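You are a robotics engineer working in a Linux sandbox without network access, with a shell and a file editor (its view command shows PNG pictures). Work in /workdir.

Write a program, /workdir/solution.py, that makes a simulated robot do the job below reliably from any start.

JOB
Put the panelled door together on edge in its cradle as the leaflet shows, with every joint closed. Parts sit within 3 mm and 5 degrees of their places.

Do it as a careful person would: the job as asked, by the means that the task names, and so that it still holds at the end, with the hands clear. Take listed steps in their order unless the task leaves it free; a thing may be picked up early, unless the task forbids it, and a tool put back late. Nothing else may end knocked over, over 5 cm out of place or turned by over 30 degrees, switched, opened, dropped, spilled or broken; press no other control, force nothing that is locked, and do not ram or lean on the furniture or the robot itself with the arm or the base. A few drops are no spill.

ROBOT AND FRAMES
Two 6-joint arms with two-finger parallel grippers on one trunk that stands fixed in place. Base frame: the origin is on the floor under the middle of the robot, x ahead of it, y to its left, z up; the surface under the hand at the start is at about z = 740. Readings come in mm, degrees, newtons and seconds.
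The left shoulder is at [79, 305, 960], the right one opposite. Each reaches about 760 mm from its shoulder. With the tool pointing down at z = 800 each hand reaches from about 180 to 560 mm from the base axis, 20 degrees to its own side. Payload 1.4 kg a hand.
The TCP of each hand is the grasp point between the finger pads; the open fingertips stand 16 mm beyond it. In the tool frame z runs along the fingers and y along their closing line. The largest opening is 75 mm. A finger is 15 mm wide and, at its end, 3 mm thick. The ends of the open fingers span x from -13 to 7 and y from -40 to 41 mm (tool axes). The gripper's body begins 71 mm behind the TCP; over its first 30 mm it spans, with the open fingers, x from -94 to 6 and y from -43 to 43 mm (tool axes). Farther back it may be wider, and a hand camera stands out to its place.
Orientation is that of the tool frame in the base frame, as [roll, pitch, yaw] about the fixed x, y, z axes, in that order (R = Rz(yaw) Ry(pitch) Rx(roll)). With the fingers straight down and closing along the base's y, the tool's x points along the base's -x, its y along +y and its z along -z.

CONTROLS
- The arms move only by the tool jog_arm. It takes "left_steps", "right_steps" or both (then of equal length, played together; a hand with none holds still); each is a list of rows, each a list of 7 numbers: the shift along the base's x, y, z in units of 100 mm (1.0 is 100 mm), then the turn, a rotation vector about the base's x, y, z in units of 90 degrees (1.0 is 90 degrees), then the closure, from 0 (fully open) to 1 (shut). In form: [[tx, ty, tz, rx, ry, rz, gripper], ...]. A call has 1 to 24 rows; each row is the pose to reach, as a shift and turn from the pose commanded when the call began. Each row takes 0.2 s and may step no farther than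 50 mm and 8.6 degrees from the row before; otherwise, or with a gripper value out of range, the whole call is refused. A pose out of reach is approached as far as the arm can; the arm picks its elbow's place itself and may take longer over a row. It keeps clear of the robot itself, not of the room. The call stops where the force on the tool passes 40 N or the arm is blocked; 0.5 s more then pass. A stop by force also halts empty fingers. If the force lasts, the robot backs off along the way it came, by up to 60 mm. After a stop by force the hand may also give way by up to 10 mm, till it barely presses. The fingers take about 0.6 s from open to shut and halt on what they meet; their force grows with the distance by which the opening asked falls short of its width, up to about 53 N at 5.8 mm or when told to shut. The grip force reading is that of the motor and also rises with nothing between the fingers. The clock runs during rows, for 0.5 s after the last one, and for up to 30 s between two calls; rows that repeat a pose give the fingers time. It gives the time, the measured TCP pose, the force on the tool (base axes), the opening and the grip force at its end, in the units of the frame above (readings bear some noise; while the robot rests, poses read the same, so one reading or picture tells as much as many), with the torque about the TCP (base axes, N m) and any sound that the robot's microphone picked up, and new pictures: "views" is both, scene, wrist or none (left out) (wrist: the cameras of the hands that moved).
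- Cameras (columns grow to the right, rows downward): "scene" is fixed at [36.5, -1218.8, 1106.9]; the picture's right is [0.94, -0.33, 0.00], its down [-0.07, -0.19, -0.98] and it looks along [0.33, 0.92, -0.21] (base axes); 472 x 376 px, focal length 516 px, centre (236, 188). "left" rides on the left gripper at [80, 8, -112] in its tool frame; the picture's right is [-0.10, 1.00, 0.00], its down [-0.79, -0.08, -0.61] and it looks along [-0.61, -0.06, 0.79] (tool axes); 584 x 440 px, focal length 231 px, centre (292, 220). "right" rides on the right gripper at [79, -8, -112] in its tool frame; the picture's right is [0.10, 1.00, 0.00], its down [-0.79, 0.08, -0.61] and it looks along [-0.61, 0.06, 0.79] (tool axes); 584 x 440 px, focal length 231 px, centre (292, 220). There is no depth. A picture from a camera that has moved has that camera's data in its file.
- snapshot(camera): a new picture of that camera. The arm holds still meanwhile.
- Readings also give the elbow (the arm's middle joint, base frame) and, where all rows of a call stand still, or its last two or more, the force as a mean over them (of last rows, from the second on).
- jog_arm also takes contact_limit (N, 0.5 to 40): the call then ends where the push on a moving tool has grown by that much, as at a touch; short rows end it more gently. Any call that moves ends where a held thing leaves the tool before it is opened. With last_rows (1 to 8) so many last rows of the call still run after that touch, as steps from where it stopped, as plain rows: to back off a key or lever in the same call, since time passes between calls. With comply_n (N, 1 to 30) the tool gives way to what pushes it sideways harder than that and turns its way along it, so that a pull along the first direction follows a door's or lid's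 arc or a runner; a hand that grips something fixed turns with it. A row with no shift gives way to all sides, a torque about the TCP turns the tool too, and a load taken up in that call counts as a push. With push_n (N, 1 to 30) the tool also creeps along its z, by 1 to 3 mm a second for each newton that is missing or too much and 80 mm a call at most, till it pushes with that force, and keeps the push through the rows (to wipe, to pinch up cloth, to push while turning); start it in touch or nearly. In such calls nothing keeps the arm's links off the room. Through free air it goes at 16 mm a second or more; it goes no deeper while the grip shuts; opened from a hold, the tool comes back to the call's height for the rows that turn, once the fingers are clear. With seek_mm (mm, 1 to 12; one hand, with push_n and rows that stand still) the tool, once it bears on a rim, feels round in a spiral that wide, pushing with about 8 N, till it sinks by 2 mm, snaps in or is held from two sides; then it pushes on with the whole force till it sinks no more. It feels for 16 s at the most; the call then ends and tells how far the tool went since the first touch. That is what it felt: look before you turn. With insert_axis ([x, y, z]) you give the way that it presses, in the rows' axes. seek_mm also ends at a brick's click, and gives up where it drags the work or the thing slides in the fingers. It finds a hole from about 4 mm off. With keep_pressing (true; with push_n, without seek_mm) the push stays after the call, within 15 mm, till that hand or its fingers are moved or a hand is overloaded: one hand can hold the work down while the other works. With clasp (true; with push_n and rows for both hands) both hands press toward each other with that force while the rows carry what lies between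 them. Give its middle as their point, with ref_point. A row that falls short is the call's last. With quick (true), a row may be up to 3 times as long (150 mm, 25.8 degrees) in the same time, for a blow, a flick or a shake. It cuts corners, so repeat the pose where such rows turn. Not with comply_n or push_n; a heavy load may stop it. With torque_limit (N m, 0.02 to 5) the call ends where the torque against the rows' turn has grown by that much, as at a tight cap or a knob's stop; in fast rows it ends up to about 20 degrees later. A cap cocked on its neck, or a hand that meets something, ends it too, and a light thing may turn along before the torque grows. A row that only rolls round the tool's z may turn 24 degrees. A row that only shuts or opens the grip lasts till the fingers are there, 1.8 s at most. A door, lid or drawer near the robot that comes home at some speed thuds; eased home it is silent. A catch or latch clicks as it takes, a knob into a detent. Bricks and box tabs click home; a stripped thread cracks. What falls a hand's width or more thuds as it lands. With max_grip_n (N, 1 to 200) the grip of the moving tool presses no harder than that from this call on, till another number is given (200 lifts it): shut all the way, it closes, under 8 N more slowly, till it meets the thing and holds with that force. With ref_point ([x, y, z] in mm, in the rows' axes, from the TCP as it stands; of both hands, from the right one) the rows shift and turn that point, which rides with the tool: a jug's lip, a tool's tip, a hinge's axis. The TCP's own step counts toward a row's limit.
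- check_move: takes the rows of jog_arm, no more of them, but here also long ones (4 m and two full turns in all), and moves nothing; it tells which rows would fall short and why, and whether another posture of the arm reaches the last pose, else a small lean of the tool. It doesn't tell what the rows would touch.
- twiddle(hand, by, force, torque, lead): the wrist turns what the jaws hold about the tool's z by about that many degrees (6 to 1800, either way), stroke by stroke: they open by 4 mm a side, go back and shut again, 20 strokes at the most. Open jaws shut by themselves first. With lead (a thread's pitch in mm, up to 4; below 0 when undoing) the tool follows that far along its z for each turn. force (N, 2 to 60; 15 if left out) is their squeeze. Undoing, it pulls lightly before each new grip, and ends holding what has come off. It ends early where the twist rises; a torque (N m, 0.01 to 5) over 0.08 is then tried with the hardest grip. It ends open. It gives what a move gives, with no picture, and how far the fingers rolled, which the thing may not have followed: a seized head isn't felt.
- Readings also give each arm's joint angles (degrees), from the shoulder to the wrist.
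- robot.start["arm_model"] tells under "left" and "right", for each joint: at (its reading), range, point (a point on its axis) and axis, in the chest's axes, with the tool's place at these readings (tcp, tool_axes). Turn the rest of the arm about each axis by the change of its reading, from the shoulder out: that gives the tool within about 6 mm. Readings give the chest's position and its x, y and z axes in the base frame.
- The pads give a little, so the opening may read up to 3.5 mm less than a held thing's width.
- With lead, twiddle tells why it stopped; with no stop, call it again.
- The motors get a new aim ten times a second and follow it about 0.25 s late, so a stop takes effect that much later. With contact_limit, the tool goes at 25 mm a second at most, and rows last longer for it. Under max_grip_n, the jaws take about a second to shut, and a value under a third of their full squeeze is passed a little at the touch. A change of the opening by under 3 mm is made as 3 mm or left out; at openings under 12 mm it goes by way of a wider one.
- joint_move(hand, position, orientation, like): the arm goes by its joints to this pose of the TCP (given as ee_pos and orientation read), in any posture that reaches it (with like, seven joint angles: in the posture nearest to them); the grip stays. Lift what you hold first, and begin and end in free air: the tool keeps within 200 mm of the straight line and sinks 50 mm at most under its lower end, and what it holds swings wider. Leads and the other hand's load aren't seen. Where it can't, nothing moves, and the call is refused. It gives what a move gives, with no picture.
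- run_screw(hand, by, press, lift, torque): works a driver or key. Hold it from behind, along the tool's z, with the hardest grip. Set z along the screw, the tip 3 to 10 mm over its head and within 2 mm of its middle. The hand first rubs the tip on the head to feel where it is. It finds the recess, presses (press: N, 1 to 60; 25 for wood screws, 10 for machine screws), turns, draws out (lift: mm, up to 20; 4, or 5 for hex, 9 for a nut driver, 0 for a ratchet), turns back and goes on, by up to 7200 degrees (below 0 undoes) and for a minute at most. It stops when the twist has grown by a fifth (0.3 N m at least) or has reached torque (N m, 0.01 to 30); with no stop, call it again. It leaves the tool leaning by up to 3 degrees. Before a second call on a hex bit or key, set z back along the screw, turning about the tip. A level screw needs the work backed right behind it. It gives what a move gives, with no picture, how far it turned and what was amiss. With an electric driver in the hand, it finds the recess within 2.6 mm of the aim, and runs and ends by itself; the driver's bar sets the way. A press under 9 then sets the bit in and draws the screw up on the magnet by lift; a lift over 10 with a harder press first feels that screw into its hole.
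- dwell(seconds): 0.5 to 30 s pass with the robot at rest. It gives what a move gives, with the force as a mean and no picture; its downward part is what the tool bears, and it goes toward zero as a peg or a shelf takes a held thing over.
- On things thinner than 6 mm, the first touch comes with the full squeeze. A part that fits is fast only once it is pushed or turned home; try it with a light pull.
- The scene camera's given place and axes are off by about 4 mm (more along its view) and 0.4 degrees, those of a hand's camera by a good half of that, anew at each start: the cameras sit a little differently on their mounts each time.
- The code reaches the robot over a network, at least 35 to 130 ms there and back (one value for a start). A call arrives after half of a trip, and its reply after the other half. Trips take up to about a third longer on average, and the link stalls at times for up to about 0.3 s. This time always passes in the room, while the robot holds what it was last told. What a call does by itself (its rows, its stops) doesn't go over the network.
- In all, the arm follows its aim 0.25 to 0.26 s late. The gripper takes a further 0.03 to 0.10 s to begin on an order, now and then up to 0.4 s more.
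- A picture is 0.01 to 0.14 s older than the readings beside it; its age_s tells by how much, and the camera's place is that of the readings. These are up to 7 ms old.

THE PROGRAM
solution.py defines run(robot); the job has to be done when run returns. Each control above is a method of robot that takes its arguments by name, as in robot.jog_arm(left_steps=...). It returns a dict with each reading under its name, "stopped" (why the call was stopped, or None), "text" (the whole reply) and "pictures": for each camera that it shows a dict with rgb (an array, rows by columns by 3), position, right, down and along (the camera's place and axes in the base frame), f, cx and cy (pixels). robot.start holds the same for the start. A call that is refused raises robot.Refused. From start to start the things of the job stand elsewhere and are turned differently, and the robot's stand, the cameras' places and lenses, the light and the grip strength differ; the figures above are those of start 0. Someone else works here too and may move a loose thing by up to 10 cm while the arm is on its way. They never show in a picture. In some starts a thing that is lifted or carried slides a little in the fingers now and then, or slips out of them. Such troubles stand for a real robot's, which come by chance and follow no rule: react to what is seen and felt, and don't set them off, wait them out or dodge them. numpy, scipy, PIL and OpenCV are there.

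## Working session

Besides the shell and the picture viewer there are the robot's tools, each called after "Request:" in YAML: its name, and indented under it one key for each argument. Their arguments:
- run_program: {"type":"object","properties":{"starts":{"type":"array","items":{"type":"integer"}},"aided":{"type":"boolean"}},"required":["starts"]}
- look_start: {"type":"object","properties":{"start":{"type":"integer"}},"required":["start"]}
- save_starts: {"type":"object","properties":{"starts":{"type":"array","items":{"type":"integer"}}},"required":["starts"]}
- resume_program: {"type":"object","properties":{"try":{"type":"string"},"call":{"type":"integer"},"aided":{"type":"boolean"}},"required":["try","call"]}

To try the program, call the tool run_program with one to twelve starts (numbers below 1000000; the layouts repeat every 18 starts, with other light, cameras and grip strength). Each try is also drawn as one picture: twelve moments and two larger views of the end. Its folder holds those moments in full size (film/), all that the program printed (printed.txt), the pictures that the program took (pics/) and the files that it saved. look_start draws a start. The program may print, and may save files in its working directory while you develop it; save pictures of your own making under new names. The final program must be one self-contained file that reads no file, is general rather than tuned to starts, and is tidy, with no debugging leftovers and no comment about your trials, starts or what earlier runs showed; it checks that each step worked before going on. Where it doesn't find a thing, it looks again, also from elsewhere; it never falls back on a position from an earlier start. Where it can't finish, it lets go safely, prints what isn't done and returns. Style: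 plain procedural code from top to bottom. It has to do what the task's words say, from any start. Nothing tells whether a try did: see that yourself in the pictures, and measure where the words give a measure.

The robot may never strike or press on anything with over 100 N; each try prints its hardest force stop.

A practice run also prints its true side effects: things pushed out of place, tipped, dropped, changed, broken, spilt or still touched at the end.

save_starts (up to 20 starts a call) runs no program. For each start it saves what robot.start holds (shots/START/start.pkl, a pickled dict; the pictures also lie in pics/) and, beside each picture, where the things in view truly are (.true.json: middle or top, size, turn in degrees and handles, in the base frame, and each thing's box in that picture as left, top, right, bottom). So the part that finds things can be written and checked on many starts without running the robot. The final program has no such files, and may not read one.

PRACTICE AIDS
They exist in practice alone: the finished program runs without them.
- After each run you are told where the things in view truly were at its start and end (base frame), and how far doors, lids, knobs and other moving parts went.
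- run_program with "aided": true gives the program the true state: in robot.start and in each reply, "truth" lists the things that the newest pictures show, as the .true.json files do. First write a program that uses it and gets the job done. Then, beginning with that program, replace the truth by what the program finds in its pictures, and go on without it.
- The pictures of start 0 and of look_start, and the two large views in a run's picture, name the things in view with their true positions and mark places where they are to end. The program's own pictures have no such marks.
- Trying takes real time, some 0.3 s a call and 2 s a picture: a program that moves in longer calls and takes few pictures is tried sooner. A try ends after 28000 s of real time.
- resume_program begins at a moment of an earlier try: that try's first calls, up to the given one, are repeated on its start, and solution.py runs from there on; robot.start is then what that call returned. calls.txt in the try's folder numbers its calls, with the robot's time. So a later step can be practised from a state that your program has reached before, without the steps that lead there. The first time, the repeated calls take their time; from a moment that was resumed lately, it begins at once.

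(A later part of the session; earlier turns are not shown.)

```bash
cd /workdir; wc -l src/*.py; cat src/a_kin.py src/b_see.py
```

```text
   153 src/a_kin.py
   184 src/b_see.py
   227 src/c_world.py
   314 src/d_move.py
   416 src/e_find.py
   147 src/e_lost.py
   226 src/f_grasp.py
   723 src/g_work.py
  2390 total
"""Puts the panelled door together in its cradle.

The hand cameras are fitted to box models of the parts. A Kalman filter turns these fits into the poses of the parts
and the errors of both arms. Grasps and paths are planned on that estimate, and the joints are mated by touch.
Lengths are in mm, angles in degrees, forces in N. A part's x is its thickness, its y runs along the door, its z up.
"""
import re
from contextlib import suppress
from functools import cache
from itertools import islice
from types import SimpleNamespace

import cv2
import numpy as np
from scipy.sparse.csgraph import dijkstra
from scipy.spatial.transform import Rotation as Rot

HANDS = ("left", "right")
OTHER = {"left": "right", "right": "left"}
SIDE = {"left": 1.0, "right": -1.0}
Q_LOW = np.array([-148.0, -88.0, 30.0, -88.0, 2.0, -118.0])
Q_HIGH = np.array([173.0, 118.0, 175.0, 88.0, 178.0, 118.0])
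EX, EY, EZ = np.eye(3)


# ---------------------------------------------------------------- poses and arm kinematics

def pose(R=None, p=(0.0, 0.0, 0.0)):
    R = np.eye(3) if R is None else R
    T = np.zeros(np.broadcast_shapes(R.shape[:-2], np.shape(p)[:-1]) + (4, 4))
    T[..., :3, :3], T[..., :3, 3], T[..., 3, 3] = R, p, 1.0
    return T


def rot(vector):
    return cv2.Rodrigues(np.radians(np.asarray(vector, float)))[0]


def twist(e):
    return pose(rot(e[3:]), e[:3])


def turn_of(T):
    return Rot.from_matrix(T[..., :3, :3]).as_rotvec(degrees=True)


def inv(T):
    R = np.swapaxes(T[..., :3, :3], -1, -2)
    return pose(R, -(R @ T[..., :3, 3:])[..., 0])


def apply(T, points):
    points = np.asarray(points, float)
    if points.ndim == 1:
        return T[..., :3, :3] @ points + T[..., :3, 3]
    return points @ np.swapaxes(T[..., :3, :3], -1, -2) + T[..., None, :3, 3]


def shifted(T, d):
    return pose(T[..., :3, :3], T[..., :3, 3] + d)


def turned(T, vector, point):
    """The pose T turned about a point of the base frame."""
    R = rot(vector)
    return pose(R, point - R @ point) @ T


def between(A, B, s):
    return pose(rot(s * turn_of(B @ inv(A))) @ A[:3, :3], (1 - s) * A[:3, 3] + s * B[:3, 3])


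def adjoint(T):
    """Maps a small motion in the frame T to the same motion about the base frame's origin."""
    R = T[:3, :3]
    return np.block([[R, np.radians(np.cross(T[:3, 3], R.T)).T], [np.zeros((3, 3)), R]])


def chain(hand, q):
    """Points and axes of the six joints, and the tool's pose, for one posture or many."""
    s = SIDE[hand]
    q1, q2, q3, q4, q5, q6 = np.moveaxis(np.radians(q)[..., None], -2, 0)
    phi, psi, theta, swing, roll = -s * q1, q2 + q3 - np.pi / 2, q2 + q3 + q4 - np.pi / 2, s * (q5 - np.pi / 2), -s * q6
    out, n = np.cos(phi) * EX + np.sin(phi) * EY, np.cos(phi) * EY - np.sin(phi) * EX
    base = (60.0, 300.0 * s, 960.0) + 0 * out
    shoulder = base + 20 * out
    elbow = shoulder + 264 * (np.sin(q2) * out + np.cos(q2) * EZ)
    fore = elbow + (245 * np.cos(psi) + 60 * np.sin(psi)) * out + (60 * np.cos(psi) - 245 * np.sin(psi)) * EZ
    u, v = np.cos(theta) * out - np.sin(theta) * EZ, np.sin(theta) * out + np.cos(theta) * EZ
    wrist = fore + 74 * u
    z, y0 = np.cos(swing) * u + np.sin(swing) * n, np.cos(swing) * n - np.sin(swing) * u
    x, y = np.sin(roll) * y0 - np.cos(roll) * v, np.cos(roll) * y0 + np.sin(roll) * v
    return (np.stack([base, shoulder, elbow, fore, wrist, wrist], -2),
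            np.stack([0 * n - s * EZ, n, n, n, s * v, -s * z], -2),
            pose(np.stack([x, y, z], -1), wrist + 166.3 * z + 44 * x))


def fk(hand, q):
    return chain(hand, q)[2]


def ik(hand, T, reach=516.0):
    """Joint angles for tool poses (one or many), drawn in to where the wrist is within reach of the shoulder."""
    s = SIDE[hand]
    x, z = T[..., :3, 0], T[..., :3, 2]
    w = T[..., :3, 3] - 166.3 * z - 44 * x - (60.0, 300.0 * s, 960.0)
    phi = np.arctan2(w[..., 1], w[..., 0])
    c, sn = np.cos(phi), np.sin(phi)
    zr, zn = c * z[..., 0] + sn * z[..., 1], c * z[..., 1] - sn * z[..., 0]
    xr, xn = c * x[..., 0] + sn * x[..., 1], c * x[..., 1] - sn * x[..., 0]
    theta = (np.arctan2(-z[..., 2], zr) + np.pi / 2) % (2 * np.pi) - np.pi / 2
    r = np.hypot(w[..., 0], w[..., 1]) - 20 - 74 * np.cos(theta)
    h = w[..., 2] + 74 * np.sin(theta)
    d, lean = np.clip(np.hypot(r, h), 20, reach), np.arctan2(r, h)
    swing = np.arcsin(np.clip(zn, -1, 1))
    q2 = lean - np.arccos((d * d + 264 ** 2 - 245 ** 2 - 60 ** 2) / (2 * 264 * d))
    psi = np.arctan2(264 * np.cos(q2) - d * np.cos(lean), d * np.sin(lean) - 264 * np.sin(q2)) + np.arctan2(60, 245)
    xu = xr * np.cos(theta) - x[..., 2] * np.sin(theta)
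    xv = xr * np.sin(theta) + x[..., 2] * np.cos(theta)
    roll = np.arctan2(np.cos(swing) * xn - np.sin(swing) * xu, -xv)
    return np.degrees(np.stack([-s * phi, q2, psi - q2 + np.pi / 2, theta - psi, np.pi / 2 + s * swing, -s * roll], -1))


def leeway(q):
    """Degrees left to the nearest joint limit; negative for postures that the arm can't take."""
    return np.minimum(q - Q_LOW, Q_HIGH - q).min(-1)


def jacobian(hand, q, point):
    """Shift of a point that rides on the tool, and the turn, per degree of each joint."""
    points, axes, _ = chain(hand, q)
    return np.swapaxes(np.concatenate([np.radians(np.cross(axes, point[..., None, :] - points)), axes], -1), -1, -2)


def gravity(hand, q):
    """Torque (N m) that the arm's weight puts on each joint."""
    points, axes, T = chain(hand, q)
    middles = [(points[..., k, :] + points[..., min(k + 1, 5), :]) / 2 for k in range(1, 5)] + [apply(T, (-35, 0, -90))]
    torque = 0.0
    for k, (mass, middle) in enumerate(zip((1.47, 0.98, 0.47, 0.4, 0.8), middles)):
        lever = middle[..., None, :] - points
        torque += 0.00981 * mass * (lever[..., 0] * axes[..., 1] - lever[..., 1] * axes[..., 0]) * (np.arange(6) < k + 2)
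    return torque


def read_pose(reading, hand):
    R = Rot.from_euler("xyz", reading[hand + "_orientation"], degrees=True).as_matrix()
    return pose(R, reading[hand + "_ee_pos"])


def tool(p, yaw=0.0, tilt=0.0, roll=0.0):
    """Tool pose: fingers down, tilted forward, headed by yaw and rolled about the fingers."""
    return pose(rot(yaw * EZ) @ rot((180 - tilt) * EY) @ rot(roll * EZ), p)


# ---------------------------------------------------------------- edges of box models in a picture

GAMMA = 2.2


def blocks(boxes, stuff="robot"):
    """A body made of boxes (x0, x1, y0, y1, z0, z1)."""
    boxes = np.array(boxes, float).reshape(-1, 3, 2)
    return {"low": boxes.min(-1), "high": boxes.max(-1), "stuff": stuff}


def solid(boxes, stuff, rims=(), blunt=np.inf, edged=True):
    """A body with points along its boxes' edges and along further rims, none farther than blunt from z = 0."""
    model = blocks(boxes, stuff)
    lines = [(np.array(a, float), np.array(b, float), False) for a, b in rims]
    for low, high in zip(model["low"], model["high"]) if edged else ():
        for k in range(3):
            for a, b in ((low, low), (low, high), (high, low), (high, high)):
                corner = np.where(np.arange(3) == (k + 1) % 3, a, b)
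                lines.append((np.where(np.arange(3) == k, low, corner), np.where(np.arange(3) == k, high, corner), True))
    found = []
    for start, end, boxed in lines:
        length = np.linalg.norm(end - start)
        t = (end - start) / length
        s = np.arange(0.5, length, 1.0)
        P = start + s[:, None] * t
        keep = np.abs(P[:, 2]) < blunt
        if boxed:
            u, v = np.roll(t, 1) * 0.02, np.roll(t, 2) * 0.02
            Q = P[:, None, None] + np.array([u + v, u - v, v - u, -u - v])[:, None]
            keep &= np.all((Q > model["low"]) & (Q < model["high"]), -1).any(-1).sum(-1) % 2 == 1
        found.append((P[keep], np.tile(t, (keep.sum(), 1)), np.minimum(s, length - s)[keep]))
    model["points"], model["tangents"], model["room"] = (np.concatenate(a) for a in zip(*found))
    return model


def gripper_mask(hand, opening, shape):
    """Where a hand's camera sees its own gripper."""
    s = np.clip(opening / 75.0, 0, 1)
    outlines = [([(291, 187), (292, 210), (290, 335), (245, 335), (221, 299), (228, 279), (279, 213)],
                 [(230, 192), (236, 210), (235, 335), (187, 350), (123, 305), (135, 287), (215, 215)]),
                ([(292, 187), (304, 212), (350, 270), (366, 316), (345, 360), (303, 300), (291, 200)],
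                 [(357, 182), (377, 206), (452, 259), (488, 307), (440, 364), (367, 300), (353, 195)]),
                ([(188, 305), (360, 298), (360, 340), (180, 340)], [(300, 300), (480, 290), (440, 340), (300, 340)]),
                ([(187, 335), (428, 326), (438, 386), (383, 441), (224, 441), (186, 398), (173, 378)],) * 2]
    mask = np.zeros(shape[:2], np.uint8)
    for shut, wide in outlines:
        cv2.fillPoly(mask, [np.round((1 - s) * np.array(shut) + s * np.array(wide)).astype(np.int32)], 1)
    mask = cv2.dilate(mask, cv2.getStructuringElement(cv2.MORPH_ELLIPSE, (19, 19)))
    return (mask if hand == "left" else mask[:, ::-1]) > 0


def camera_pose(picture):
    u, _, vt = np.linalg.svd(np.array([picture["right"], picture["down"], picture["along"]]).T)
    return pose(u @ vt, picture["position"])


def project(view, X):
    return view["f"] * X[..., :2] / np.maximum(X[..., 2:], 1.0) + view["centre"]


def cast(scene, rays):
    """Depth, index of the thing and face normal where rays from the camera first meet the scene."""
    depth, thing, normal = np.full(len(rays), np.inf), np.full(len(rays), -1), np.zeros((len(rays), 3))
    for k, (model, T) in enumerate(scene):
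        origin = -T[:3, :3].T @ T[:3, 3]
        d = 1.0 / (rays @ T[:3, :3] + 1e-12)[:, None]
        a, b = (model["low"] - origin) * d, (model["high"] - origin) * d
        near = np.minimum(a, b)
        enter = near.max(-1)
        enter[(enter > np.maximum(a, b).min(-1)) | (enter < 0)] = np.inf
        box = enter.argmin(1)
        first = enter[np.arange(len(rays)), box]
        hit = np.flatnonzero(first < depth)
        depth[hit], thing[hit] = first[hit], k
        normal[hit] = T[:3, :3].T[near[hit, box[hit]].argmax(-1)]
    return depth, thing, normal


def visible_edges(view, scene, wanted, spacing=5.0):
    """Points on the edges that should show. The scene lists (model, pose in the camera's frame)."""
    height, width = view["mask"].shape
    found = []
    for k in wanted:
        model, T = scene[k]
        X, t = apply(T, model["points"]), model["tangents"] @ T[:3, :3].T
        uv = project(view, X)
        step = project(view, X + t) - uv
        speed = np.linalg.norm(step, axis=1) + 1e-9
        i = np.flatnonzero((X[:, 2] > 15) & np.all((uv > 4) & (uv < (width - 5, height - 5)), 1)
                           & (model["room"] * speed > 1.5))
        i = i[~view["mask"][uv[i, 1].astype(int), uv[i, 0].astype(int)]]
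        i = i[np.diff(np.floor(np.cumsum(speed[i]) / spacing), prepend=-1) > 0]
        found.append((np.full(len(i), k), i, X[i], uv[i], step[i] / speed[i, None]))
    thing, index, X, uv, along = (np.concatenate(a) for a in zip(*found))
    across = np.c_[-along[:, 1], along[:, 0]]
    pixels = np.vstack([uv, uv - 1.2 * across, uv + 1.2 * across])
    depth, hit, normal = cast(scene, np.c_[(pixels - view["centre"]) / view["f"], np.ones(len(pixels))])
    depth, hit, normal = depth.reshape(3, -1), hit.reshape(3, -1), normal.reshape(3, -1, 3)
    stuff = np.array([m["stuff"] for m, _ in scene] + [""])[hit]
    alike = (stuff[1] == stuff[2]) & (np.abs((normal[1] * normal[2]).sum(1)) > 0.9)
    rim = np.abs(depth[1] - X[:, 2]) + np.abs(depth[2] - X[:, 2]) < 0.1 * X[:, 2]
    keep = (depth[0] > X[:, 2] - 0.7) & ((hit[1] == thing) | (hit[2] == thing)) & (~alike | rim)
    keep &= (stuff[1] != "robot") & (stuff[2] != "robot")
    outward = (stuff[2] == "table").astype(float) - (stuff[1] == "table")
    edges = {"thing": thing, "index": index, "X": X, "uv": uv, "across": across, "outward": outward}
    return {key: value[keep] for key, value in edges.items()}


def edge_profiles(view, edges, reach):
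    """How much of an edge the picture shows at each half pixel across the expected edges."""
    s = np.arange(-reach - 0.5, reach + 0.51, 0.5)
    across = edges["across"]
    along = np.c_[across[:, 1], -across[:, 0]]
    grid = (edges["uv"][:, None] + s[:, None] * across[:, None]).astype(np.float32)
    strips = [cv2.remap(view["light"], grid + np.float32(a * along[:, None]), None, cv2.INTER_CUBIC,
                        borderMode=cv2.BORDER_REPLICATE) for a in (-1.6, 0.0, 1.6)]
    light = sum(strips) / 3
    colour = 255 * np.maximum(light, 0) ** (1 / GAMMA)
    gradient = np.linalg.norm(light[:, 2:] - light[:, :-2], axis=-1)
    contrast = np.linalg.norm(colour[:, 4:] - colour[:, :-4], axis=-1) / (1.2 + colour[:, 2:-2].mean(-1) / 55)
    redness = (colour[..., 0] - colour[..., 1]) / (colour.sum(-1) + 40)
    redness = np.pad(redness, ((0, 0), (3, 3)), "edge")
    drop = (redness[:, :-8] - redness[:, 8:]) * edges["outward"][:, None]
    trust = np.where(edges["outward"][:, None] != 0, np.clip(0.6 + 14 * drop, 0.05, 1.2), 0.8)
    hidden = cv2.remap(view["mask"].astype(np.uint8), grid[:, 1:-1].copy(), None, cv2.INTER_NEAREST,
                       borderMode=cv2.BORDER_CONSTANT, borderValue=1) > 0
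    left, middle, right = gradient[:, :-2], gradient[:, 1:-1], gradient[:, 2:]
    peak = (middle > left) & (middle >= right) & (contrast > 3) & ~hidden[:, 1:-1]
    peak &= middle > 0.3 * cv2.dilate(gradient, np.ones((1, 9), np.uint8))[:, 1:-1]
    place = s[2:-2] + 0.25 * (left - right) / np.minimum(left - 2 * middle + right, -1e-9) * peak
    strength = peak * trust[:, 1:-1] * contrast ** 2 / (contrast ** 2 + 100)
    return place, strength


def nearest_edges(place, strength, blur):
    """For each expected offset, the offset of the likeliest edge and how well it fits."""
    rows = np.arange(len(place))[:, None]
    top = np.argsort(-strength, 1)[:, :8]
    at, weight = place[rows, top], strength[rows, top]
    s = (np.arange(place.shape[1]) - (place.shape[1] - 1) / 2) * 0.5
    fit = weight[:, None] / (1 + ((at[:, None] - s[:, None]) / blur) ** 2) ** 2
    best = fit.argmax(-1)
    return at[rows, best], fit.max(-1)


def edge_jacobian(view, edges):
    """Pixels across each edge per mm of shift and per degree of turn about the camera, in its axes."""
    X, n = edges["X"], edges["across"]
    g = np.c_[n, -(n * X[:, :2]).sum(1) / X[:, 2]] * (view["f"] / X[:, 2:])
    return np.c_[g, np.radians(np.cross(X, g))]


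def align(place, strength, J, known, tries, reach):
    """The best change of unit-variance parameters, now at known, for edges that move by J per unit of them."""
    rows = np.arange(len(J))
    spread = np.percentile(np.linalg.norm(J, axis=1), 80)
    E = np.random.default_rng(0).normal(size=(tries, J.shape[1])) * min(1.1, reach / 2.5 / spread)
    E[0] = 0
    for blur in [b for b in (6.0, 3.0) if b < reach / 2] + [1.6, 0.9]:
        at, fit = nearest_edges(place, strength, blur)
        for _ in range(4):
            cell = np.round(2 * E @ J.T + (place.shape[1] - 1) / 2).astype(int)
            inside = (cell >= 0) & (cell < place.shape[1])
            cell = np.clip(cell, 0, place.shape[1] - 1)
            target, quality = at[rows, cell], fit[rows, cell] * inside
            weight = quality / (0.7 * blur) ** 2
            score = quality.sum(1) - 0.5 * ((E + known) ** 2).sum(1)
            H = (J.T * weight[:, None]) @ J + np.eye(J.shape[1])
            E = np.linalg.solve(H, ((weight * target) @ J - known)[..., None])[..., 0]
        order = np.argsort(-score)
        result = E[order[0]], H[order[0]], quality[order[0]]
        E = E[order[:max(1, len(E) // 2)]]
    return result


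def sample(view, image, X):
    """An image's values at points of the camera's frame, and whether the camera sees there."""
    uv = project(view, X).astype(np.float32).reshape(-1, X.shape[-2], 2)
    values = cv2.remap(image, uv, None, cv2.INTER_LINEAR)
    hidden = cv2.remap(view["mask"].astype(np.uint8), uv, None, cv2.INTER_NEAREST, borderValue=1)
    return values.reshape(X.shape[:-1] + image.shape[2:]), (hidden.reshape(X.shape[:-1]) == 0) & (X[..., 2] > 10)
```

```bash
cd /workdir; cat src/c_world.py src/d_move.py
```

```text
# ---------------------------------------------------------------- the things, and what is known of them and the arms

TABLE = 740.0
STAND = (-150, 155, -460, 460, 600, 865)
BOTH = (1, -1)
STILE_RIMS = np.array([((x * half, s * y0, 18), (x * half, s * y1, 18)) for x in BOTH for s in BOTH
                       for half, y0, y1 in ((4.2, 0, 8.5), (3.3, 8.5, 112), (4.2, 112, 132))]
                      + [((-4.2, s * 132, 18), (4.2, s * 132, 18)) for s in BOTH])
PANEL_RIMS = [rim for x in BOTH for s in BOTH for rim in (((x * 3, s * 50, -73.7), (x * 3, s * 50, 73.7)),
                                                          ((x * 1.7, -50, s * 75), (x * 1.7, 50, s * 75)))]
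MODELS = {
    "cradle": solid([(-40, 40, -170, 170, 0, 12)] + [(-26, 26, s * 140.5, s * 156, 12, 34) for s in BOTH]
                    + [(x * 10.5, x * 26, s * 96, s * 140.5, 12, 34) for x in BOTH for s in BOTH], "beech"),
    "bottom stile": solid([(-10, 10, -140, 140, -18, 18)], "ash", STILE_RIMS),
    "top stile": solid([(-10, 10, -140, 140, -18, 18)], "ash", -STILE_RIMS),
    "rail": solid([(-10, 10, -18, 18, -69, 69)] + [(-4, 4, -10, 10, s * 69, s * 87) for s in BOTH], "ash",
                  [((x * 3.3, -18, -69), (x * 3.3, -18, 69)) for x in BOTH], 85),
    "muntin": solid([(-10, 10, -16, 16, -69, 69)] + [(-4, 4, -8.5, 8.5, s * 69, s * 87) for s in BOTH], "ash",
                    [((x * 3.3, s * 16, -69), (x * 3.3, s * 16, 69)) for x in BOTH for s in BOTH], 85),
    "panel": solid([(-3, 3, -50, 50, -73.7, 73.7), (-1.7, 1.7, -50, 50, -75, 75), (-5.5, 5.5, -35, 35, -58, 58)], "walnut",
                   PANEL_RIMS, edged=False),
    "holder": solid([(-48, 48, -65, 65, 0, 25)], "beech"),
    "leaflet": solid([(0, 1, -210, 210, 0, 305)], "paper"),
}
KINDS = {name: name.removeprefix("first ").removeprefix("second ") for name in (
    "cradle", "bottom stile", "top stile", "first rail", "second rail", "muntin", "holder", "first panel",
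    "second panel", "leaflet")}
STILES = ("bottom stile", "top stile")
RAILS = ("first rail", "second rail")
STICKS = RAILS + ("muntin",)
PANELS = ("first panel", "second panel")
SLOTS = {panel: pose(None, (x, 0, 83)) for panel, x in zip(PANELS, (-26, 26))}
GRIP_WIDTH = {"bottom stile": 20, "top stile": 20, "rail": 36, "muntin": 32, "panel": 11}

# Each arm's errors: joint offsets, backlash, scatter from move to move, bending per N m, its foot, its camera.
OFFSET, PLAY, WOBBLE, BENDING, FOOT, MOUNT = (slice(6 * k, 6 * k + 6) for k in range(6))
ARM_MEAN = np.r_[np.zeros(6), -0.15, -0.04, 0, 0, -0.1, -0.1, np.zeros(6), 0, 0.02, 0, 0.3, 0.2, 0, np.zeros(12)]
ARM_SIGMA = np.r_[[1.8] * 6, [0.08] * 6, 0.06, 0.07, 0.07, 0.1, 0.1, 0.1, 0, 0.05, 0.05, 0.25, 0.25, 0,
                  3, 3, 3, 1.0, 1.0, 0, 2, 2, 3, 0.25, 0.25, 0.25]
ARM_AT = {"left": np.arange(36), "right": np.arange(36, 72)}
THING_AT = {name: np.arange(6) + 72 + 6 * k for k, name in enumerate(KINDS)}
STATES = 72 + 6 * len(KINDS)
STIFFNESS = np.radians([80.0, 80.0, 80.0, 10.0, 10.0, 10.0])
FRICTION = np.array([0.35, 1.0, 0.95, 0.8, 0.7, 0.75])


def new_state(robot):
    S = SimpleNamespace(robot=robot, things={}, arms={}, missing=set(KINDS), in_holder=set(PANELS), done=[], looks=0,
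                        unsure=set(), fallen=set(), hints=[], lenience=0.0, failures=[], holder_turn=0.0, left_end=400.0,
                        front=900.0, x=np.zeros(STATES), P=np.zeros((STATES, STATES)))
    for hand in HANDS:
        at = ARM_AT[hand]
        S.x[at], S.P[at, at] = ARM_MEAN, ARM_SIGMA ** 2
        q, picture = ik(hand, read_pose(robot.start, hand)), robot.start["pictures"][hand]
        lens = {"f": picture["f"], "centre": np.array([picture["cx"], picture["cy"]]) - 0.5, "shape": np.shape(picture["rgb"])}
        S.arms[hand] = SimpleNamespace(q=q, aim=q, side=np.zeros(6), lash=np.zeros(6), sag=np.zeros(6), adrift=False,
                                       friction=FRICTION.copy(), closure=0.0, width=robot.start[hand + "_width"], holds=None,
                                       mount=inv(fk(hand, q)) @ camera_pose(picture), lens=lens)
    return S


def fork(S):
    """A copy of the state to try something on."""
    return SimpleNamespace(**{**vars(S), "things": dict(S.things), "x": S.x.copy(), "P": S.P.copy()})


def note_posture(S, hand, q):
    arm, at = S.arms[hand], ARM_AT[hand][WOBBLE]
    if np.abs(q - arm.q).max() > 0.25:
        S.x[at] = S.P[at] = S.P[:, at] = 0
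        S.P[at, at] = ARM_SIGMA[WOBBLE] ** 2
    arm.lash = np.where(np.abs(q - arm.q) > 2, arm.side, np.clip(arm.lash + (q - arm.q) / 0.16, -1, 1))
    arm.q = q


def take_readings(S, reply):
    for hand, arm in S.arms.items():
        note_posture(S, hand, ik(hand, read_pose(reply, hand)))
        arm.width = reply[hand + "_width"]


def foot_pose(S, hand):
    foot = pose(None, (60.0, 300.0 * SIDE[hand], 900.0))
    return foot @ twist(S.x[ARM_AT[hand]][FOOT]) @ inv(foot), foot


def bent(S, hand, q):
    """True joint angles for these readings."""
    errors = S.x[ARM_AT[hand]]
    return q + errors[OFFSET] + errors[BENDING] * gravity(hand, q)


def solve(S, hand, T):
    """The joint readings at which the tool truly has these poses."""
    true = ik(hand, inv(foot_pose(S, hand)[0]) @ T)
    return 2 * true - bent(S, hand, true)


def strain(S, hand):
    """Torque (N m) with which each joint presses on the work."""
    arm = S.arms[hand]
    beyond = arm.aim - arm.q - arm.sag
    return STIFFNESS * (beyond - np.clip(beyond, -1.3 * FRICTION, 1.3 * FRICTION))


def hand_state(S, hand):
    """The tool's true pose, and how it moves with each error."""
    arm, at = S.arms[hand], ARM_AT[hand]
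    errors = S.x[at]
    load = gravity(hand, arm.q) - strain(S, hand)
    q = arm.q + errors[OFFSET] + errors[PLAY] * arm.lash + errors[WOBBLE] + errors[BENDING] * load
    base, foot = foot_pose(S, hand)
    J = adjoint(base) @ jacobian(hand, q, np.zeros(3))
    rows = np.zeros((6, STATES))
    rows[:, at[:30]] = np.hstack([J, J * arm.lash, J, J * load, adjoint(foot)])
    return base @ fk(hand, q), rows


def thing_state(S, name):
    thing = S.things[name]
    T, rows = hand_state(S, thing.hand) if thing.hand else (pose(), np.zeros((6, STATES)))
    T = T @ thing.T @ twist(S.x[THING_AT[name]])
    rows[:, THING_AT[name]] = adjoint(T)
    return T, rows


def camera_state(S, view):
    T, rows = hand_state(S, view["hand"])
    at = ARM_AT[view["hand"]][MOUNT]
    T = T @ S.arms[view["hand"]].mount @ twist(S.x[at])
    rows[:, at] = adjoint(T)
    return T, rows


def hand_pose(S, hand):
    return hand_state(S, hand)[0]


def where(S, name):
    return thing_state(S, name)[0]


def grip_of(S, name):
    """The pose of the tool that holds a part, in the part's frame."""
    return inv(where(S, name)) @ hand_pose(S, S.things[name].hand)


def width_in(kind, G):
    """How wide a part is between the fingers in these grasps. A panel is held by its raised field."""
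    return np.abs(G[..., :3, 1]).round() @ (2 * MODELS[kind]["high"][-1 if kind == "panel" else 0])


def loosen(S, name, sigma, frame=None):
    """Allows for an unknown shift and turn of a thing, in the given frame or in base axes about its middle."""
    T = where(S, name)
    A = adjoint(inv(T) @ (pose(None, T[:3, 3]) if frame is None else frame)) * sigma
    S.P[np.ix_(THING_AT[name], THING_AT[name])] += A @ A.T


def define(S, name, T, sigma, rows=0.0, hand=None, frame=None):
    """Gives a thing a pose whose error follows the rows, and is otherwise as large as sigma."""
    carrier, carried = hand_state(S, hand) if hand else (pose(), np.zeros((6, STATES)))
    F = np.eye(STATES)
    F[THING_AT[name]] = adjoint(inv(T)) @ (rows - carried)
    S.P, S.x[THING_AT[name]] = F @ S.P @ F.T, 0
    S.things[name] = SimpleNamespace(T=inv(carrier) @ T, hand=hand)
    loosen(S, name, sigma, frame)


def gripper_body(width):
    steps = ((-13, 6, 9, 16), (-19, 9, 1, 9), (-27, 12, -8, 1), (-38, 15, -18, -8), (-52, 18, -29, -18),
             (-72, 22, -42, -29), (-94, 28, -71, -42))
    boxes = [(x, 7, s * width / 2, s * (width / 2 + y), z0, z1) for x, y, z0, z1 in steps for s in BOTH]
    return blocks(boxes + [(-94, 8, -48, 48, -101, -61), (-79, -9, -36, 36, -200, -101), (-9, 105, -24, 24, -141, -106)])


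def arm_bodies(S, hand, q=None):
    """An arm as boxes: gripper, wrist, forearm and upper arm."""
    points, axes, T = chain(hand, bent(S, hand, S.arms[hand].q if q is None else q))
    base = foot_pose(S, hand)[0]
    bodies = [(gripper_body(S.arms[hand].width), base @ T)]
    for k in (3, 2, 1):
        along = points[k + 1] - points[k]
        length = np.linalg.norm(along)
        R = np.array([along / length, axes[1], np.cross(along / length, axes[1])]).T
        bodies.append((blocks([(-35, length + 35, -45, 45, -40, 103 if k == 3 else 40)]), base @ pose(R, points[k])))
    return bodies


def scene_from(S, view, C):
    """The known things, then the other arm and the room, in the frame of the camera at C."""
    bodies = [(MODELS[KINDS[name]], where(S, name)) for name in S.things] + view["fellow"]
    room = [(blocks([STAND]), pose()), (blocks([(100, 860, -650, 900, 700, TABLE - 3)], "table"), pose())]
    return [(model, inv(C) @ T) for model, T in bodies + room]


def fit(S, view, names, limit=40):
    """Fits the named things to a picture. Gives the new x and P, and each thing's count and quality of edges."""
    start, order = S.x, list(S.things)
    values, vectors = np.linalg.eigh(S.P)
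    root, e = vectors * np.sqrt(np.maximum(values, 0)), np.zeros(STATES)
    result = start, S.P, {}
    for step in range(5):
        C, camera_rows = camera_state(S, view)
        edges = visible_edges(view, scene_from(S, view, C), [order.index(name) for name in names], 5.0 if step else 7.0)
        if len(edges["uv"]) < 10:
            break
        pixels, A = edge_jacobian(view, edges) @ adjoint(inv(C)), np.zeros((len(edges["uv"]), STATES))
        for name in names:
            own = edges["thing"] == order.index(name)
            A[own] = pixels[own] @ ((thing_state(S, name)[1] - camera_rows) @ root)
        values, vectors = np.linalg.eigh(A.T @ A)
        V = vectors[:, -max(1, (values > 0.02).sum()):]
        reach = int(np.clip(3 * np.percentile(np.linalg.norm(A, axis=1), 80), 4, (limit, 8, 4, 4, 4)[step]))
        change, H, quality = align(*edge_profiles(view, edges, reach), A @ V, e @ V, 1 if reach == 4 else reach ** 2 // 6, reach)
        e = V @ (e @ V + change)
        S.x = start + root @ e
        gain = root @ V
        seen = {name: quality[edges["thing"] == order.index(name)] for name in names}
        result = (S.x, S.P - gain @ (np.eye(len(H)) - np.linalg.inv(H)) @ gain.T,
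                  {name: (len(q), q.mean()) for name, q in seen.items() if len(q)})
        if step and np.abs(A @ V @ change).max() < 0.7:
            break
    S.x = start
    return result


# ---------------------------------------------------------------- keeping clear of things, and moving

FIXTURES = blocks([(100, 1100, -1100, 1100, 600, TABLE), STAND, (-45, 45, -45, 45, 865, 1700)]
                  + [(15, 105, s * 255, s * 345, 865, 1000) for s in BOTH])
LEAFLET_PROP = blocks([(1, 140, -210, 210, 0, 200)])
JOINT_WEIGHT = np.array([1.0, 1.0, 0.8, 0.6, 0.5, 0.3])
FINGERTIPS = np.array([-3.0, 0, 16])
UNREACHED = "can't reach there"


class Trouble(Exception):
    """A step that didn't work out."""


class NoWay(Trouble):
    """A place that a hand can't get to."""


@cache
def hand_balls(width):
    """Balls (x, y, z, radius) that make up a gripper with this opening."""
    balls = [(x, y, -76, 15) for x in (-80, -55, -30, -6) for y in (-30, 0, 30)]
    balls += [(-44, 0, -105, 42), (-44, 0, -135, 36), (-44, 0, -166, 48), (88, 0, -123, 24), (50, 0, -123, 10)]
    for z in np.linspace(14, -68, 8):
        far = np.interp(z, (-58, 14), (-91, -11))
        for x in np.linspace(far, 5, int((5 - far) / 15) + 2):
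            balls += [(x, s * (width / 2 + y), z, 2) for s in BOTH for y in (2, np.interp(z, (-58, 14), (25, 3)))]
    return np.array(balls, float)


def part_balls(name, T):
    model = MODELS[KINDS[name]]
    sizes = np.ceil((model["high"][0] - model["low"][0]) / 14).astype(int) + 1
    grid = np.meshgrid(*map(np.linspace, model["low"][0], model["high"][0], np.where(sizes > 3, sizes, 2)))
    tips = np.vstack([model["low"], model["high"]])
    points = apply(T, np.vstack([np.stack(grid, -1).reshape(-1, 3), tips]))
    return np.c_[points, np.zeros(len(points))]


def as_boxes(bodies):
    frames = np.concatenate([inv(T @ pose(None, (m["low"] + m["high"]) / 2)) for m, T in bodies])
    return frames.astype(np.float32), np.concatenate([(m["high"] - m["low"]) / 2 for m, _ in bodies]).astype(np.float32)


def bulk(S, names):
    """The bodies of the room and of these things."""
    return ([(FIXTURES, pose())] + [(MODELS[KINDS[name]], where(S, name)) for name in names]
            + [(LEAFLET_PROP, where(S, name)) for name in names if name == "leaflet"])


def grown(bodies, berth):
    return [({"low": model["low"] - berth, "high": model["high"] + berth}, T) for model, T in bodies]


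def obstacles(S, hand=None, skip=None, extra=(), berth=0):
    """Boxes to keep clear of: the room, the things, and with a wide berth a hand's fellow and further arm bodies."""
    names = [name for name in S.things if name != skip and S.things[name].hand in (None, OTHER.get(hand))]
    room, *things = bulk(S, names)
    arms = list(extra) + (arm_bodies(S, OTHER[hand]) if hand else [])
    unknown = 160 if "holder" not in S.things else 55 if S.missing & S.fallen else 0
    beyond = blocks([(100, 1100, S.left_end, 1200, 600, TABLE + 115), (220, 1100, -1100, 1100, 600, TABLE + unknown)])
    return as_boxes([room, (beyond, pose()), *grown(things, berth), *grown(arms, 28)])


def box_distances(boxes, points):
    frames, halves = boxes
    local = (points.astype(np.float32) @ frames[:, :3, :3].reshape(-1, 3).T).reshape(points.shape[:-1] + (-1, 3))
    out = np.abs(local + frames[:, :3, 3]) - halves
    x, y, z = np.moveaxis(np.maximum(out, 0), -1, 0)
    return np.sqrt(x * x + y * y + z * z) + np.minimum(np.maximum(np.maximum(out[..., 0], out[..., 1]), out[..., 2]), 0)


def gap(balls, T, boxes):
    return (box_distances(boxes, apply(T, balls[:, :3])).min(-1) - balls[:, 3]).min(-1)


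def clearance(S, hand, Q, balls, boxes):
    """How near the arm, with these balls on its tool, comes to the boxes in each posture."""
    points, axes, T = chain(hand, bent(S, hand, np.atleast_2d(Q)))
    upper, fore = (points[:, k, None] + np.linspace(0, 1, 5)[:, None] * (points[:, k + 1] - points[:, k])[:, None] for k in (1, 2))
    hand_points = apply(T, balls[:, :3])
    motor = points[:, 4:5] + SIDE[hand] * np.array([[42], [72]]) * axes[:, 4:5]
    centres = apply(foot_pose(S, hand)[0], np.concatenate([hand_points, upper[:, 2:4], fore, motor], 1))
    radii = np.r_[balls[:, 3], 40, 40, 55, 45, 45, 45, 52, 42, 49]
    near = box_distances(boxes, centres[:, np.r_[0:len(balls):7, -9:0]]).min((0, 1)) < 170
    near[0] = True
    own = np.linalg.norm(hand_points[:, :, None] - upper[:, None], axis=-1).min(-1) - balls[:, 3] - 40
    return np.minimum((box_distances((boxes[0][near], boxes[1][near]), centres).min(-1) - radii).min(-1), own.min(-1))


def carried_balls(S, hand):
    arm = S.arms[hand]
    if arm.holds is None:
        return hand_balls(round(arm.width))
    return np.vstack([hand_balls(round(arm.width)), part_balls(arm.holds, inv(hand_pose(S, hand)) @ where(S, arm.holds))])


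def steps_between(hand, a, b, shift, turn):
    """Postures on the joints' straight way from a to b, which move the tool by no more than shift and turn each."""
    T = fk(hand, np.linspace(a, b, 13))
    step = max(np.linalg.norm(np.diff(T[:, :3, 3], axis=0), axis=1).max() / shift,
               np.linalg.norm(turn_of(T[1:] @ inv(T[:-1])), axis=1).max() / turn)
    return np.linspace(a, b, int(12 * step) + 2)[1:]


def way_out(S, hand, q):
    """Postures on the roomiest straight way from a narrow place to free air."""
    balls, boxes, T = carried_balls(S, hand), obstacles(S, hand), fk(hand, bent(S, hand, q))
    ways = []
    for direction in np.stack(np.meshgrid((-1, -0.3, 0, 0.3, 1), (-1, -0.3, 0, 0.3, 1), (0.01, 1)), -1).reshape(-1, 3):
        Q = solve(S, hand, shifted(T, np.arange(0, 200, 8)[:, None] * direction / np.linalg.norm(direction)))
        rooms = np.where(leeway(Q) > 0, clearance(S, hand, Q, balls, boxes), -99)
        ways += [(rooms[:n].min() + min(rooms[n - 1], 28) / 5 - n / 50, [q, *Q[1:n]]) for n in range(1, len(Q))]
    return max(ways, key=lambda way: way[0])[1]


def passing(nodes):
    """For each pair of nodes, how near the straight line between them comes to the origin."""
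    inner = nodes @ nodes.T
    own = np.diag(inner)[:, None]
    square = own + own.T - 2 * inner + 1e-6
    s = np.clip((own - inner) / square, 0, 1)
    return np.sqrt(np.abs(own - 2 * s * (own - inner) + s * s * square))


def route(S, hand, start, goal, margin):
    """Postures that lead from the start to the goal through free air, if there are any."""
    balls, boxes = carried_balls(S, hand), obstacles(S, hand)
    ends = np.array([start, goal])
    room = clearance(S, hand, ends, balls, boxes)

    def snag(a, b):
        Q = steps_between(hand, a, b, 16, 4)
        away = np.linalg.norm((Q[:, None] - ends) * JOINT_WEIGHT, axis=-1)
        spare = clearance(S, hand, Q, balls, boxes) - np.minimum(room - 2 + margin ** 2 / 480 * away, margin).min(1)
        return Q[spare.argmin()] if spare.min() <= 0 else None

    if snag(start, goal) is None:
        return [goal]
    rng = np.random.default_rng(margin + len(S.failures))
    moves = [(-back, 0, up) for back in (0, 60, 120) for up in (0, 40, 90, 150, 220)][1:]
    lifted = [solve(S, hand, shifted(T, np.array(moves))) for T in fk(hand, bent(S, hand, ends))]
    straight = start + rng.random((240, 1)) * (goal - start)
    spread = straight + rng.normal(size=(240, 6)) * 22 * rng.random((240, 1)) ** 0.5
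    above = ik(hand, shifted(fk(hand, straight[:80]), rng.uniform((-80, -60, 0), (80, 60, 260), (80, 3))))
    nodes = np.vstack(lifted + [spread, above])
    nodes = nodes[leeway(nodes) > 3]
    rooms = np.concatenate([clearance(S, hand, Q, balls, boxes) for Q in np.array_split(nodes, 8)])
    nodes = np.vstack([ends, nodes[rooms > margin + 4]])
    cost = np.linalg.norm((nodes[:, None] - nodes) * JOINT_WEIGHT, axis=-1) ** 1.1 + 8
    snag_between = cache(lambda a, b: snag(nodes[a], nodes[b]))
    for _ in range(150):
        length, after = dijkstra(cost, indices=1, return_predecessors=True)
        if length[0] > 1e5:
            break
        path = [0]
        while path[-1] != 1:
            path.append(after[path[-1]])
        blocked = next((leg for leg in zip(path, path[1:]) if snag_between(*leg) is not None), None)
        if blocked is None:
            return list(nodes[path[1:]])
        cost += 60 * np.exp(-(passing((nodes - snag_between(*blocked)) * JOINT_WEIGHT) / 12) ** 2)
        cost[blocked] = cost[blocked[::-1]] = 1e6
    return []


def lose(S, name):
    """Notes that a part has fallen to somewhere below."""
    define(S, name, pose(None, (*where(S, name)[:2, 3], TABLE - 200)), 1.0)
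    S.missing, S.fallen, S.in_holder = S.missing | {name}, S.fallen | {name}, S.in_holder - {name}


def notice_drop(S):
    """Gives a part up for lost if the fingers that held it have shut."""
    for hand, arm in S.arms.items():
        name = arm.holds
        if name and arm.width < width_in(KINDS[name], grip_of(S, name)) - 8:
            arm.holds = None
            lose(S, name)
            raise Trouble(f"the {name} has slipped out of the {hand} hand")


def command(S, control, **arguments):
    """Calls one of the robot's controls. A refusal counts as a way that the hand can't take."""
    try:
        return getattr(S.robot, control)(**arguments)
    except S.robot.Refused as refusal:
        raise NoWay(f"the robot refuses to move ({refusal})") from refusal


def falls_short(S, steps, count):
    """Whether rows are out of reach. The first ones may be, if they lead out of a place too near to the robot."""
    found = re.search(r"would fall short: row ([\d, ]+)", command(S, "check_move", **steps)["text"])
    short = [int(row) for row in re.findall(r"\d+", found[1])] if found else []
    return bool(short) and (short[-1] != len(short) or len(short) > min(count - 1, 4))


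def send(S, hand, aims):
    """Plays joint aims as rows of tool poses, unless one is out of reach. Tells why the hand stopped, if it did."""
    arm = S.arms[hand]
    aims = np.clip(aims, Q_LOW + 0.3, Q_HIGH - 0.3)
    Q = np.vstack([steps_between(hand, a, b, 45, 7.8) for a, b in zip([arm.aim, *aims], aims)])
    for some in np.array_split(Q, (len(Q) + 23) // 24):
        A, T = fk(hand, arm.aim), fk(hand, some)
        rows = np.c_[(T[:, :3, 3] - A[:3, 3]) / 100, turn_of(T @ inv(A)) / 90, np.full(len(T), arm.closure)]
        steps = {hand + "_steps": rows.tolist()}
        if np.abs(rows[:, :6]).max() > 1e-4 and falls_short(S, steps, len(rows)):
            return UNREACHED
        reply = command(S, "jog_arm", **steps)
        arm.aim = some[-1]
        take_readings(S, reply)
        arm.adrift |= "out of reach" in reply["text"]
        for each in S.arms.values() if reply["stopped"] else ():
            each.aim, each.adrift = each.q, True
        notice_drop(S)
        if "leant on" in reply["text"]:
            raise Trouble(f"the {hand} arm has touched something")
        if reply["stopped"]:
            return "was stopped"
    return None


def lead(S, hand, Q):
    """Aims that carry the joints through these postures against their friction."""
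    arm = S.arms[hand]
    last, aims = arm.q, []
    friction = arm.friction * np.interp(np.abs(Q - arm.q).max(0), (1, 3), (0.75, 1))
    for q in Q:
        moves = np.abs(q - last) > 0.1
        arm.side, last = np.where(moves, np.sign(q - last), arm.side), np.where(moves, q, last)
        aims.append(q + arm.sag + arm.side * friction)
    return np.array(aims)


def move(S, hand, Q):
    """Goes through postures in free air, and learns how far the joints stay behind."""
    arm = S.arms[hand]
    far = np.abs(Q[-1] - arm.q) > 2
    stopped = send(S, hand, lead(S, hand, np.array([*Q, Q[-1], Q[-1]])))
    if stopped:
        raise (NoWay if stopped == UNREACHED else Trouble)(f"the {hand} hand {stopped}")
    behind = np.clip(Q[-1] - arm.q, -1.5, 1.5)
    arm.sag = np.clip(arm.sag + np.where(far, 0.6, 0.35) * behind, -2.5, 2.5)
    arm.friction = np.clip(arm.friction + 0.12 * far * arm.side * behind, 0.7 * FRICTION, 1.4 * FRICTION)


def travel(S, hand, goal):
    """Takes a free way to a posture."""
    if leeway(goal) <= 0:
        raise NoWay(f"the {hand} hand {UNREACHED}")
    Q, out, back = [S.arms[hand].q], [], []
    way = route(S, hand, Q[0], goal, 24)
    if not way:
        out, back = way_out(S, hand, Q[0]), way_out(S, hand, goal)[::-1]
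        way = route(S, hand, out[-1], back[0], 24) or route(S, hand, out[-1], back[0], 12)
    if not way:
        raise NoWay(f"there is no free way for the {hand} hand")
    for q in out[1:] + way + back[1:]:
        Q += [*steps_between(hand, Q[-1], q, 32, 6.5), q]
    move(S, hand, Q[1:])


def postures(S, hand, poses):
    """Readings for these true tool poses, exact near the present one and never at full stretch."""
    Q = solve(S, hand, np.array([hand_pose(S, hand), *poses]))
    Q = ik(hand, fk(hand, Q[1:] + S.arms[hand].q - Q[0]), 510)
    if leeway(Q).min() < -5:
        raise NoWay(f"the {hand} hand {UNREACHED}")
    return Q


def line(A, B, step):
    """Poses on the straight way from A to B, about step mm apart."""
    length = np.linalg.norm(B[:3, 3] - A[:3, 3]) + 3 * np.linalg.norm(turn_of(B @ inv(A)))
    return [between(A, B, s) for s in np.linspace(0, 1, int(length / step) + 2)[1:]]


def glide(S, hand, T, step=8.0):
    move(S, hand, postures(S, hand, line(hand_pose(S, hand), T, step)))


def settle(S, hand, T, within=1.2, point=(0, 0, 0)):
    """Glides to a pose, and corrects till a point of the tool's frame is near to its place."""
    for k in range(5):
        now = hand_pose(S, hand)
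        if np.linalg.norm(apply(now, point) - apply(T, point)) < within + k / 2 and np.linalg.norm(turn_of(now @ inv(T))) < 1 + k / 4:
            return
        glide(S, hand, T)
    if np.linalg.norm(apply(hand_pose(S, hand), point) - apply(T, point)) > 7:
        raise Trouble(f"something is in the way of the {hand} hand")


def springs(S, hand, point):
    """How far each joint gives per N at a point that rides on the tool, and how far the point gives."""
    J = jacobian(hand, S.arms[hand].q, point)[:3]
    give = np.degrees(J) / 1000 / STIFFNESS
    return give, give @ J.T


def bear(S, hand, poses, force, point):
    """Leads a hand through poses while it pushes with a force at a point, or with as much of it as is in reach."""
    aims = lead(S, hand, postures(S, hand, poses))
    for share in (1, 0.8, 0.6, 0.4, 0):
        if send(S, hand, aims + share * np.asarray(force, float) @ springs(S, hand, point)[0]) != UNREACHED:
            return
    raise NoWay(f"the {hand} hand {UNREACHED}")


def set_fingers(S, hand, opening):
    arm = S.arms[hand]
    arm.closure = float(np.clip(1 - opening / 75, 0, 1))
    return send(S, hand, [arm.aim] * 3)
```

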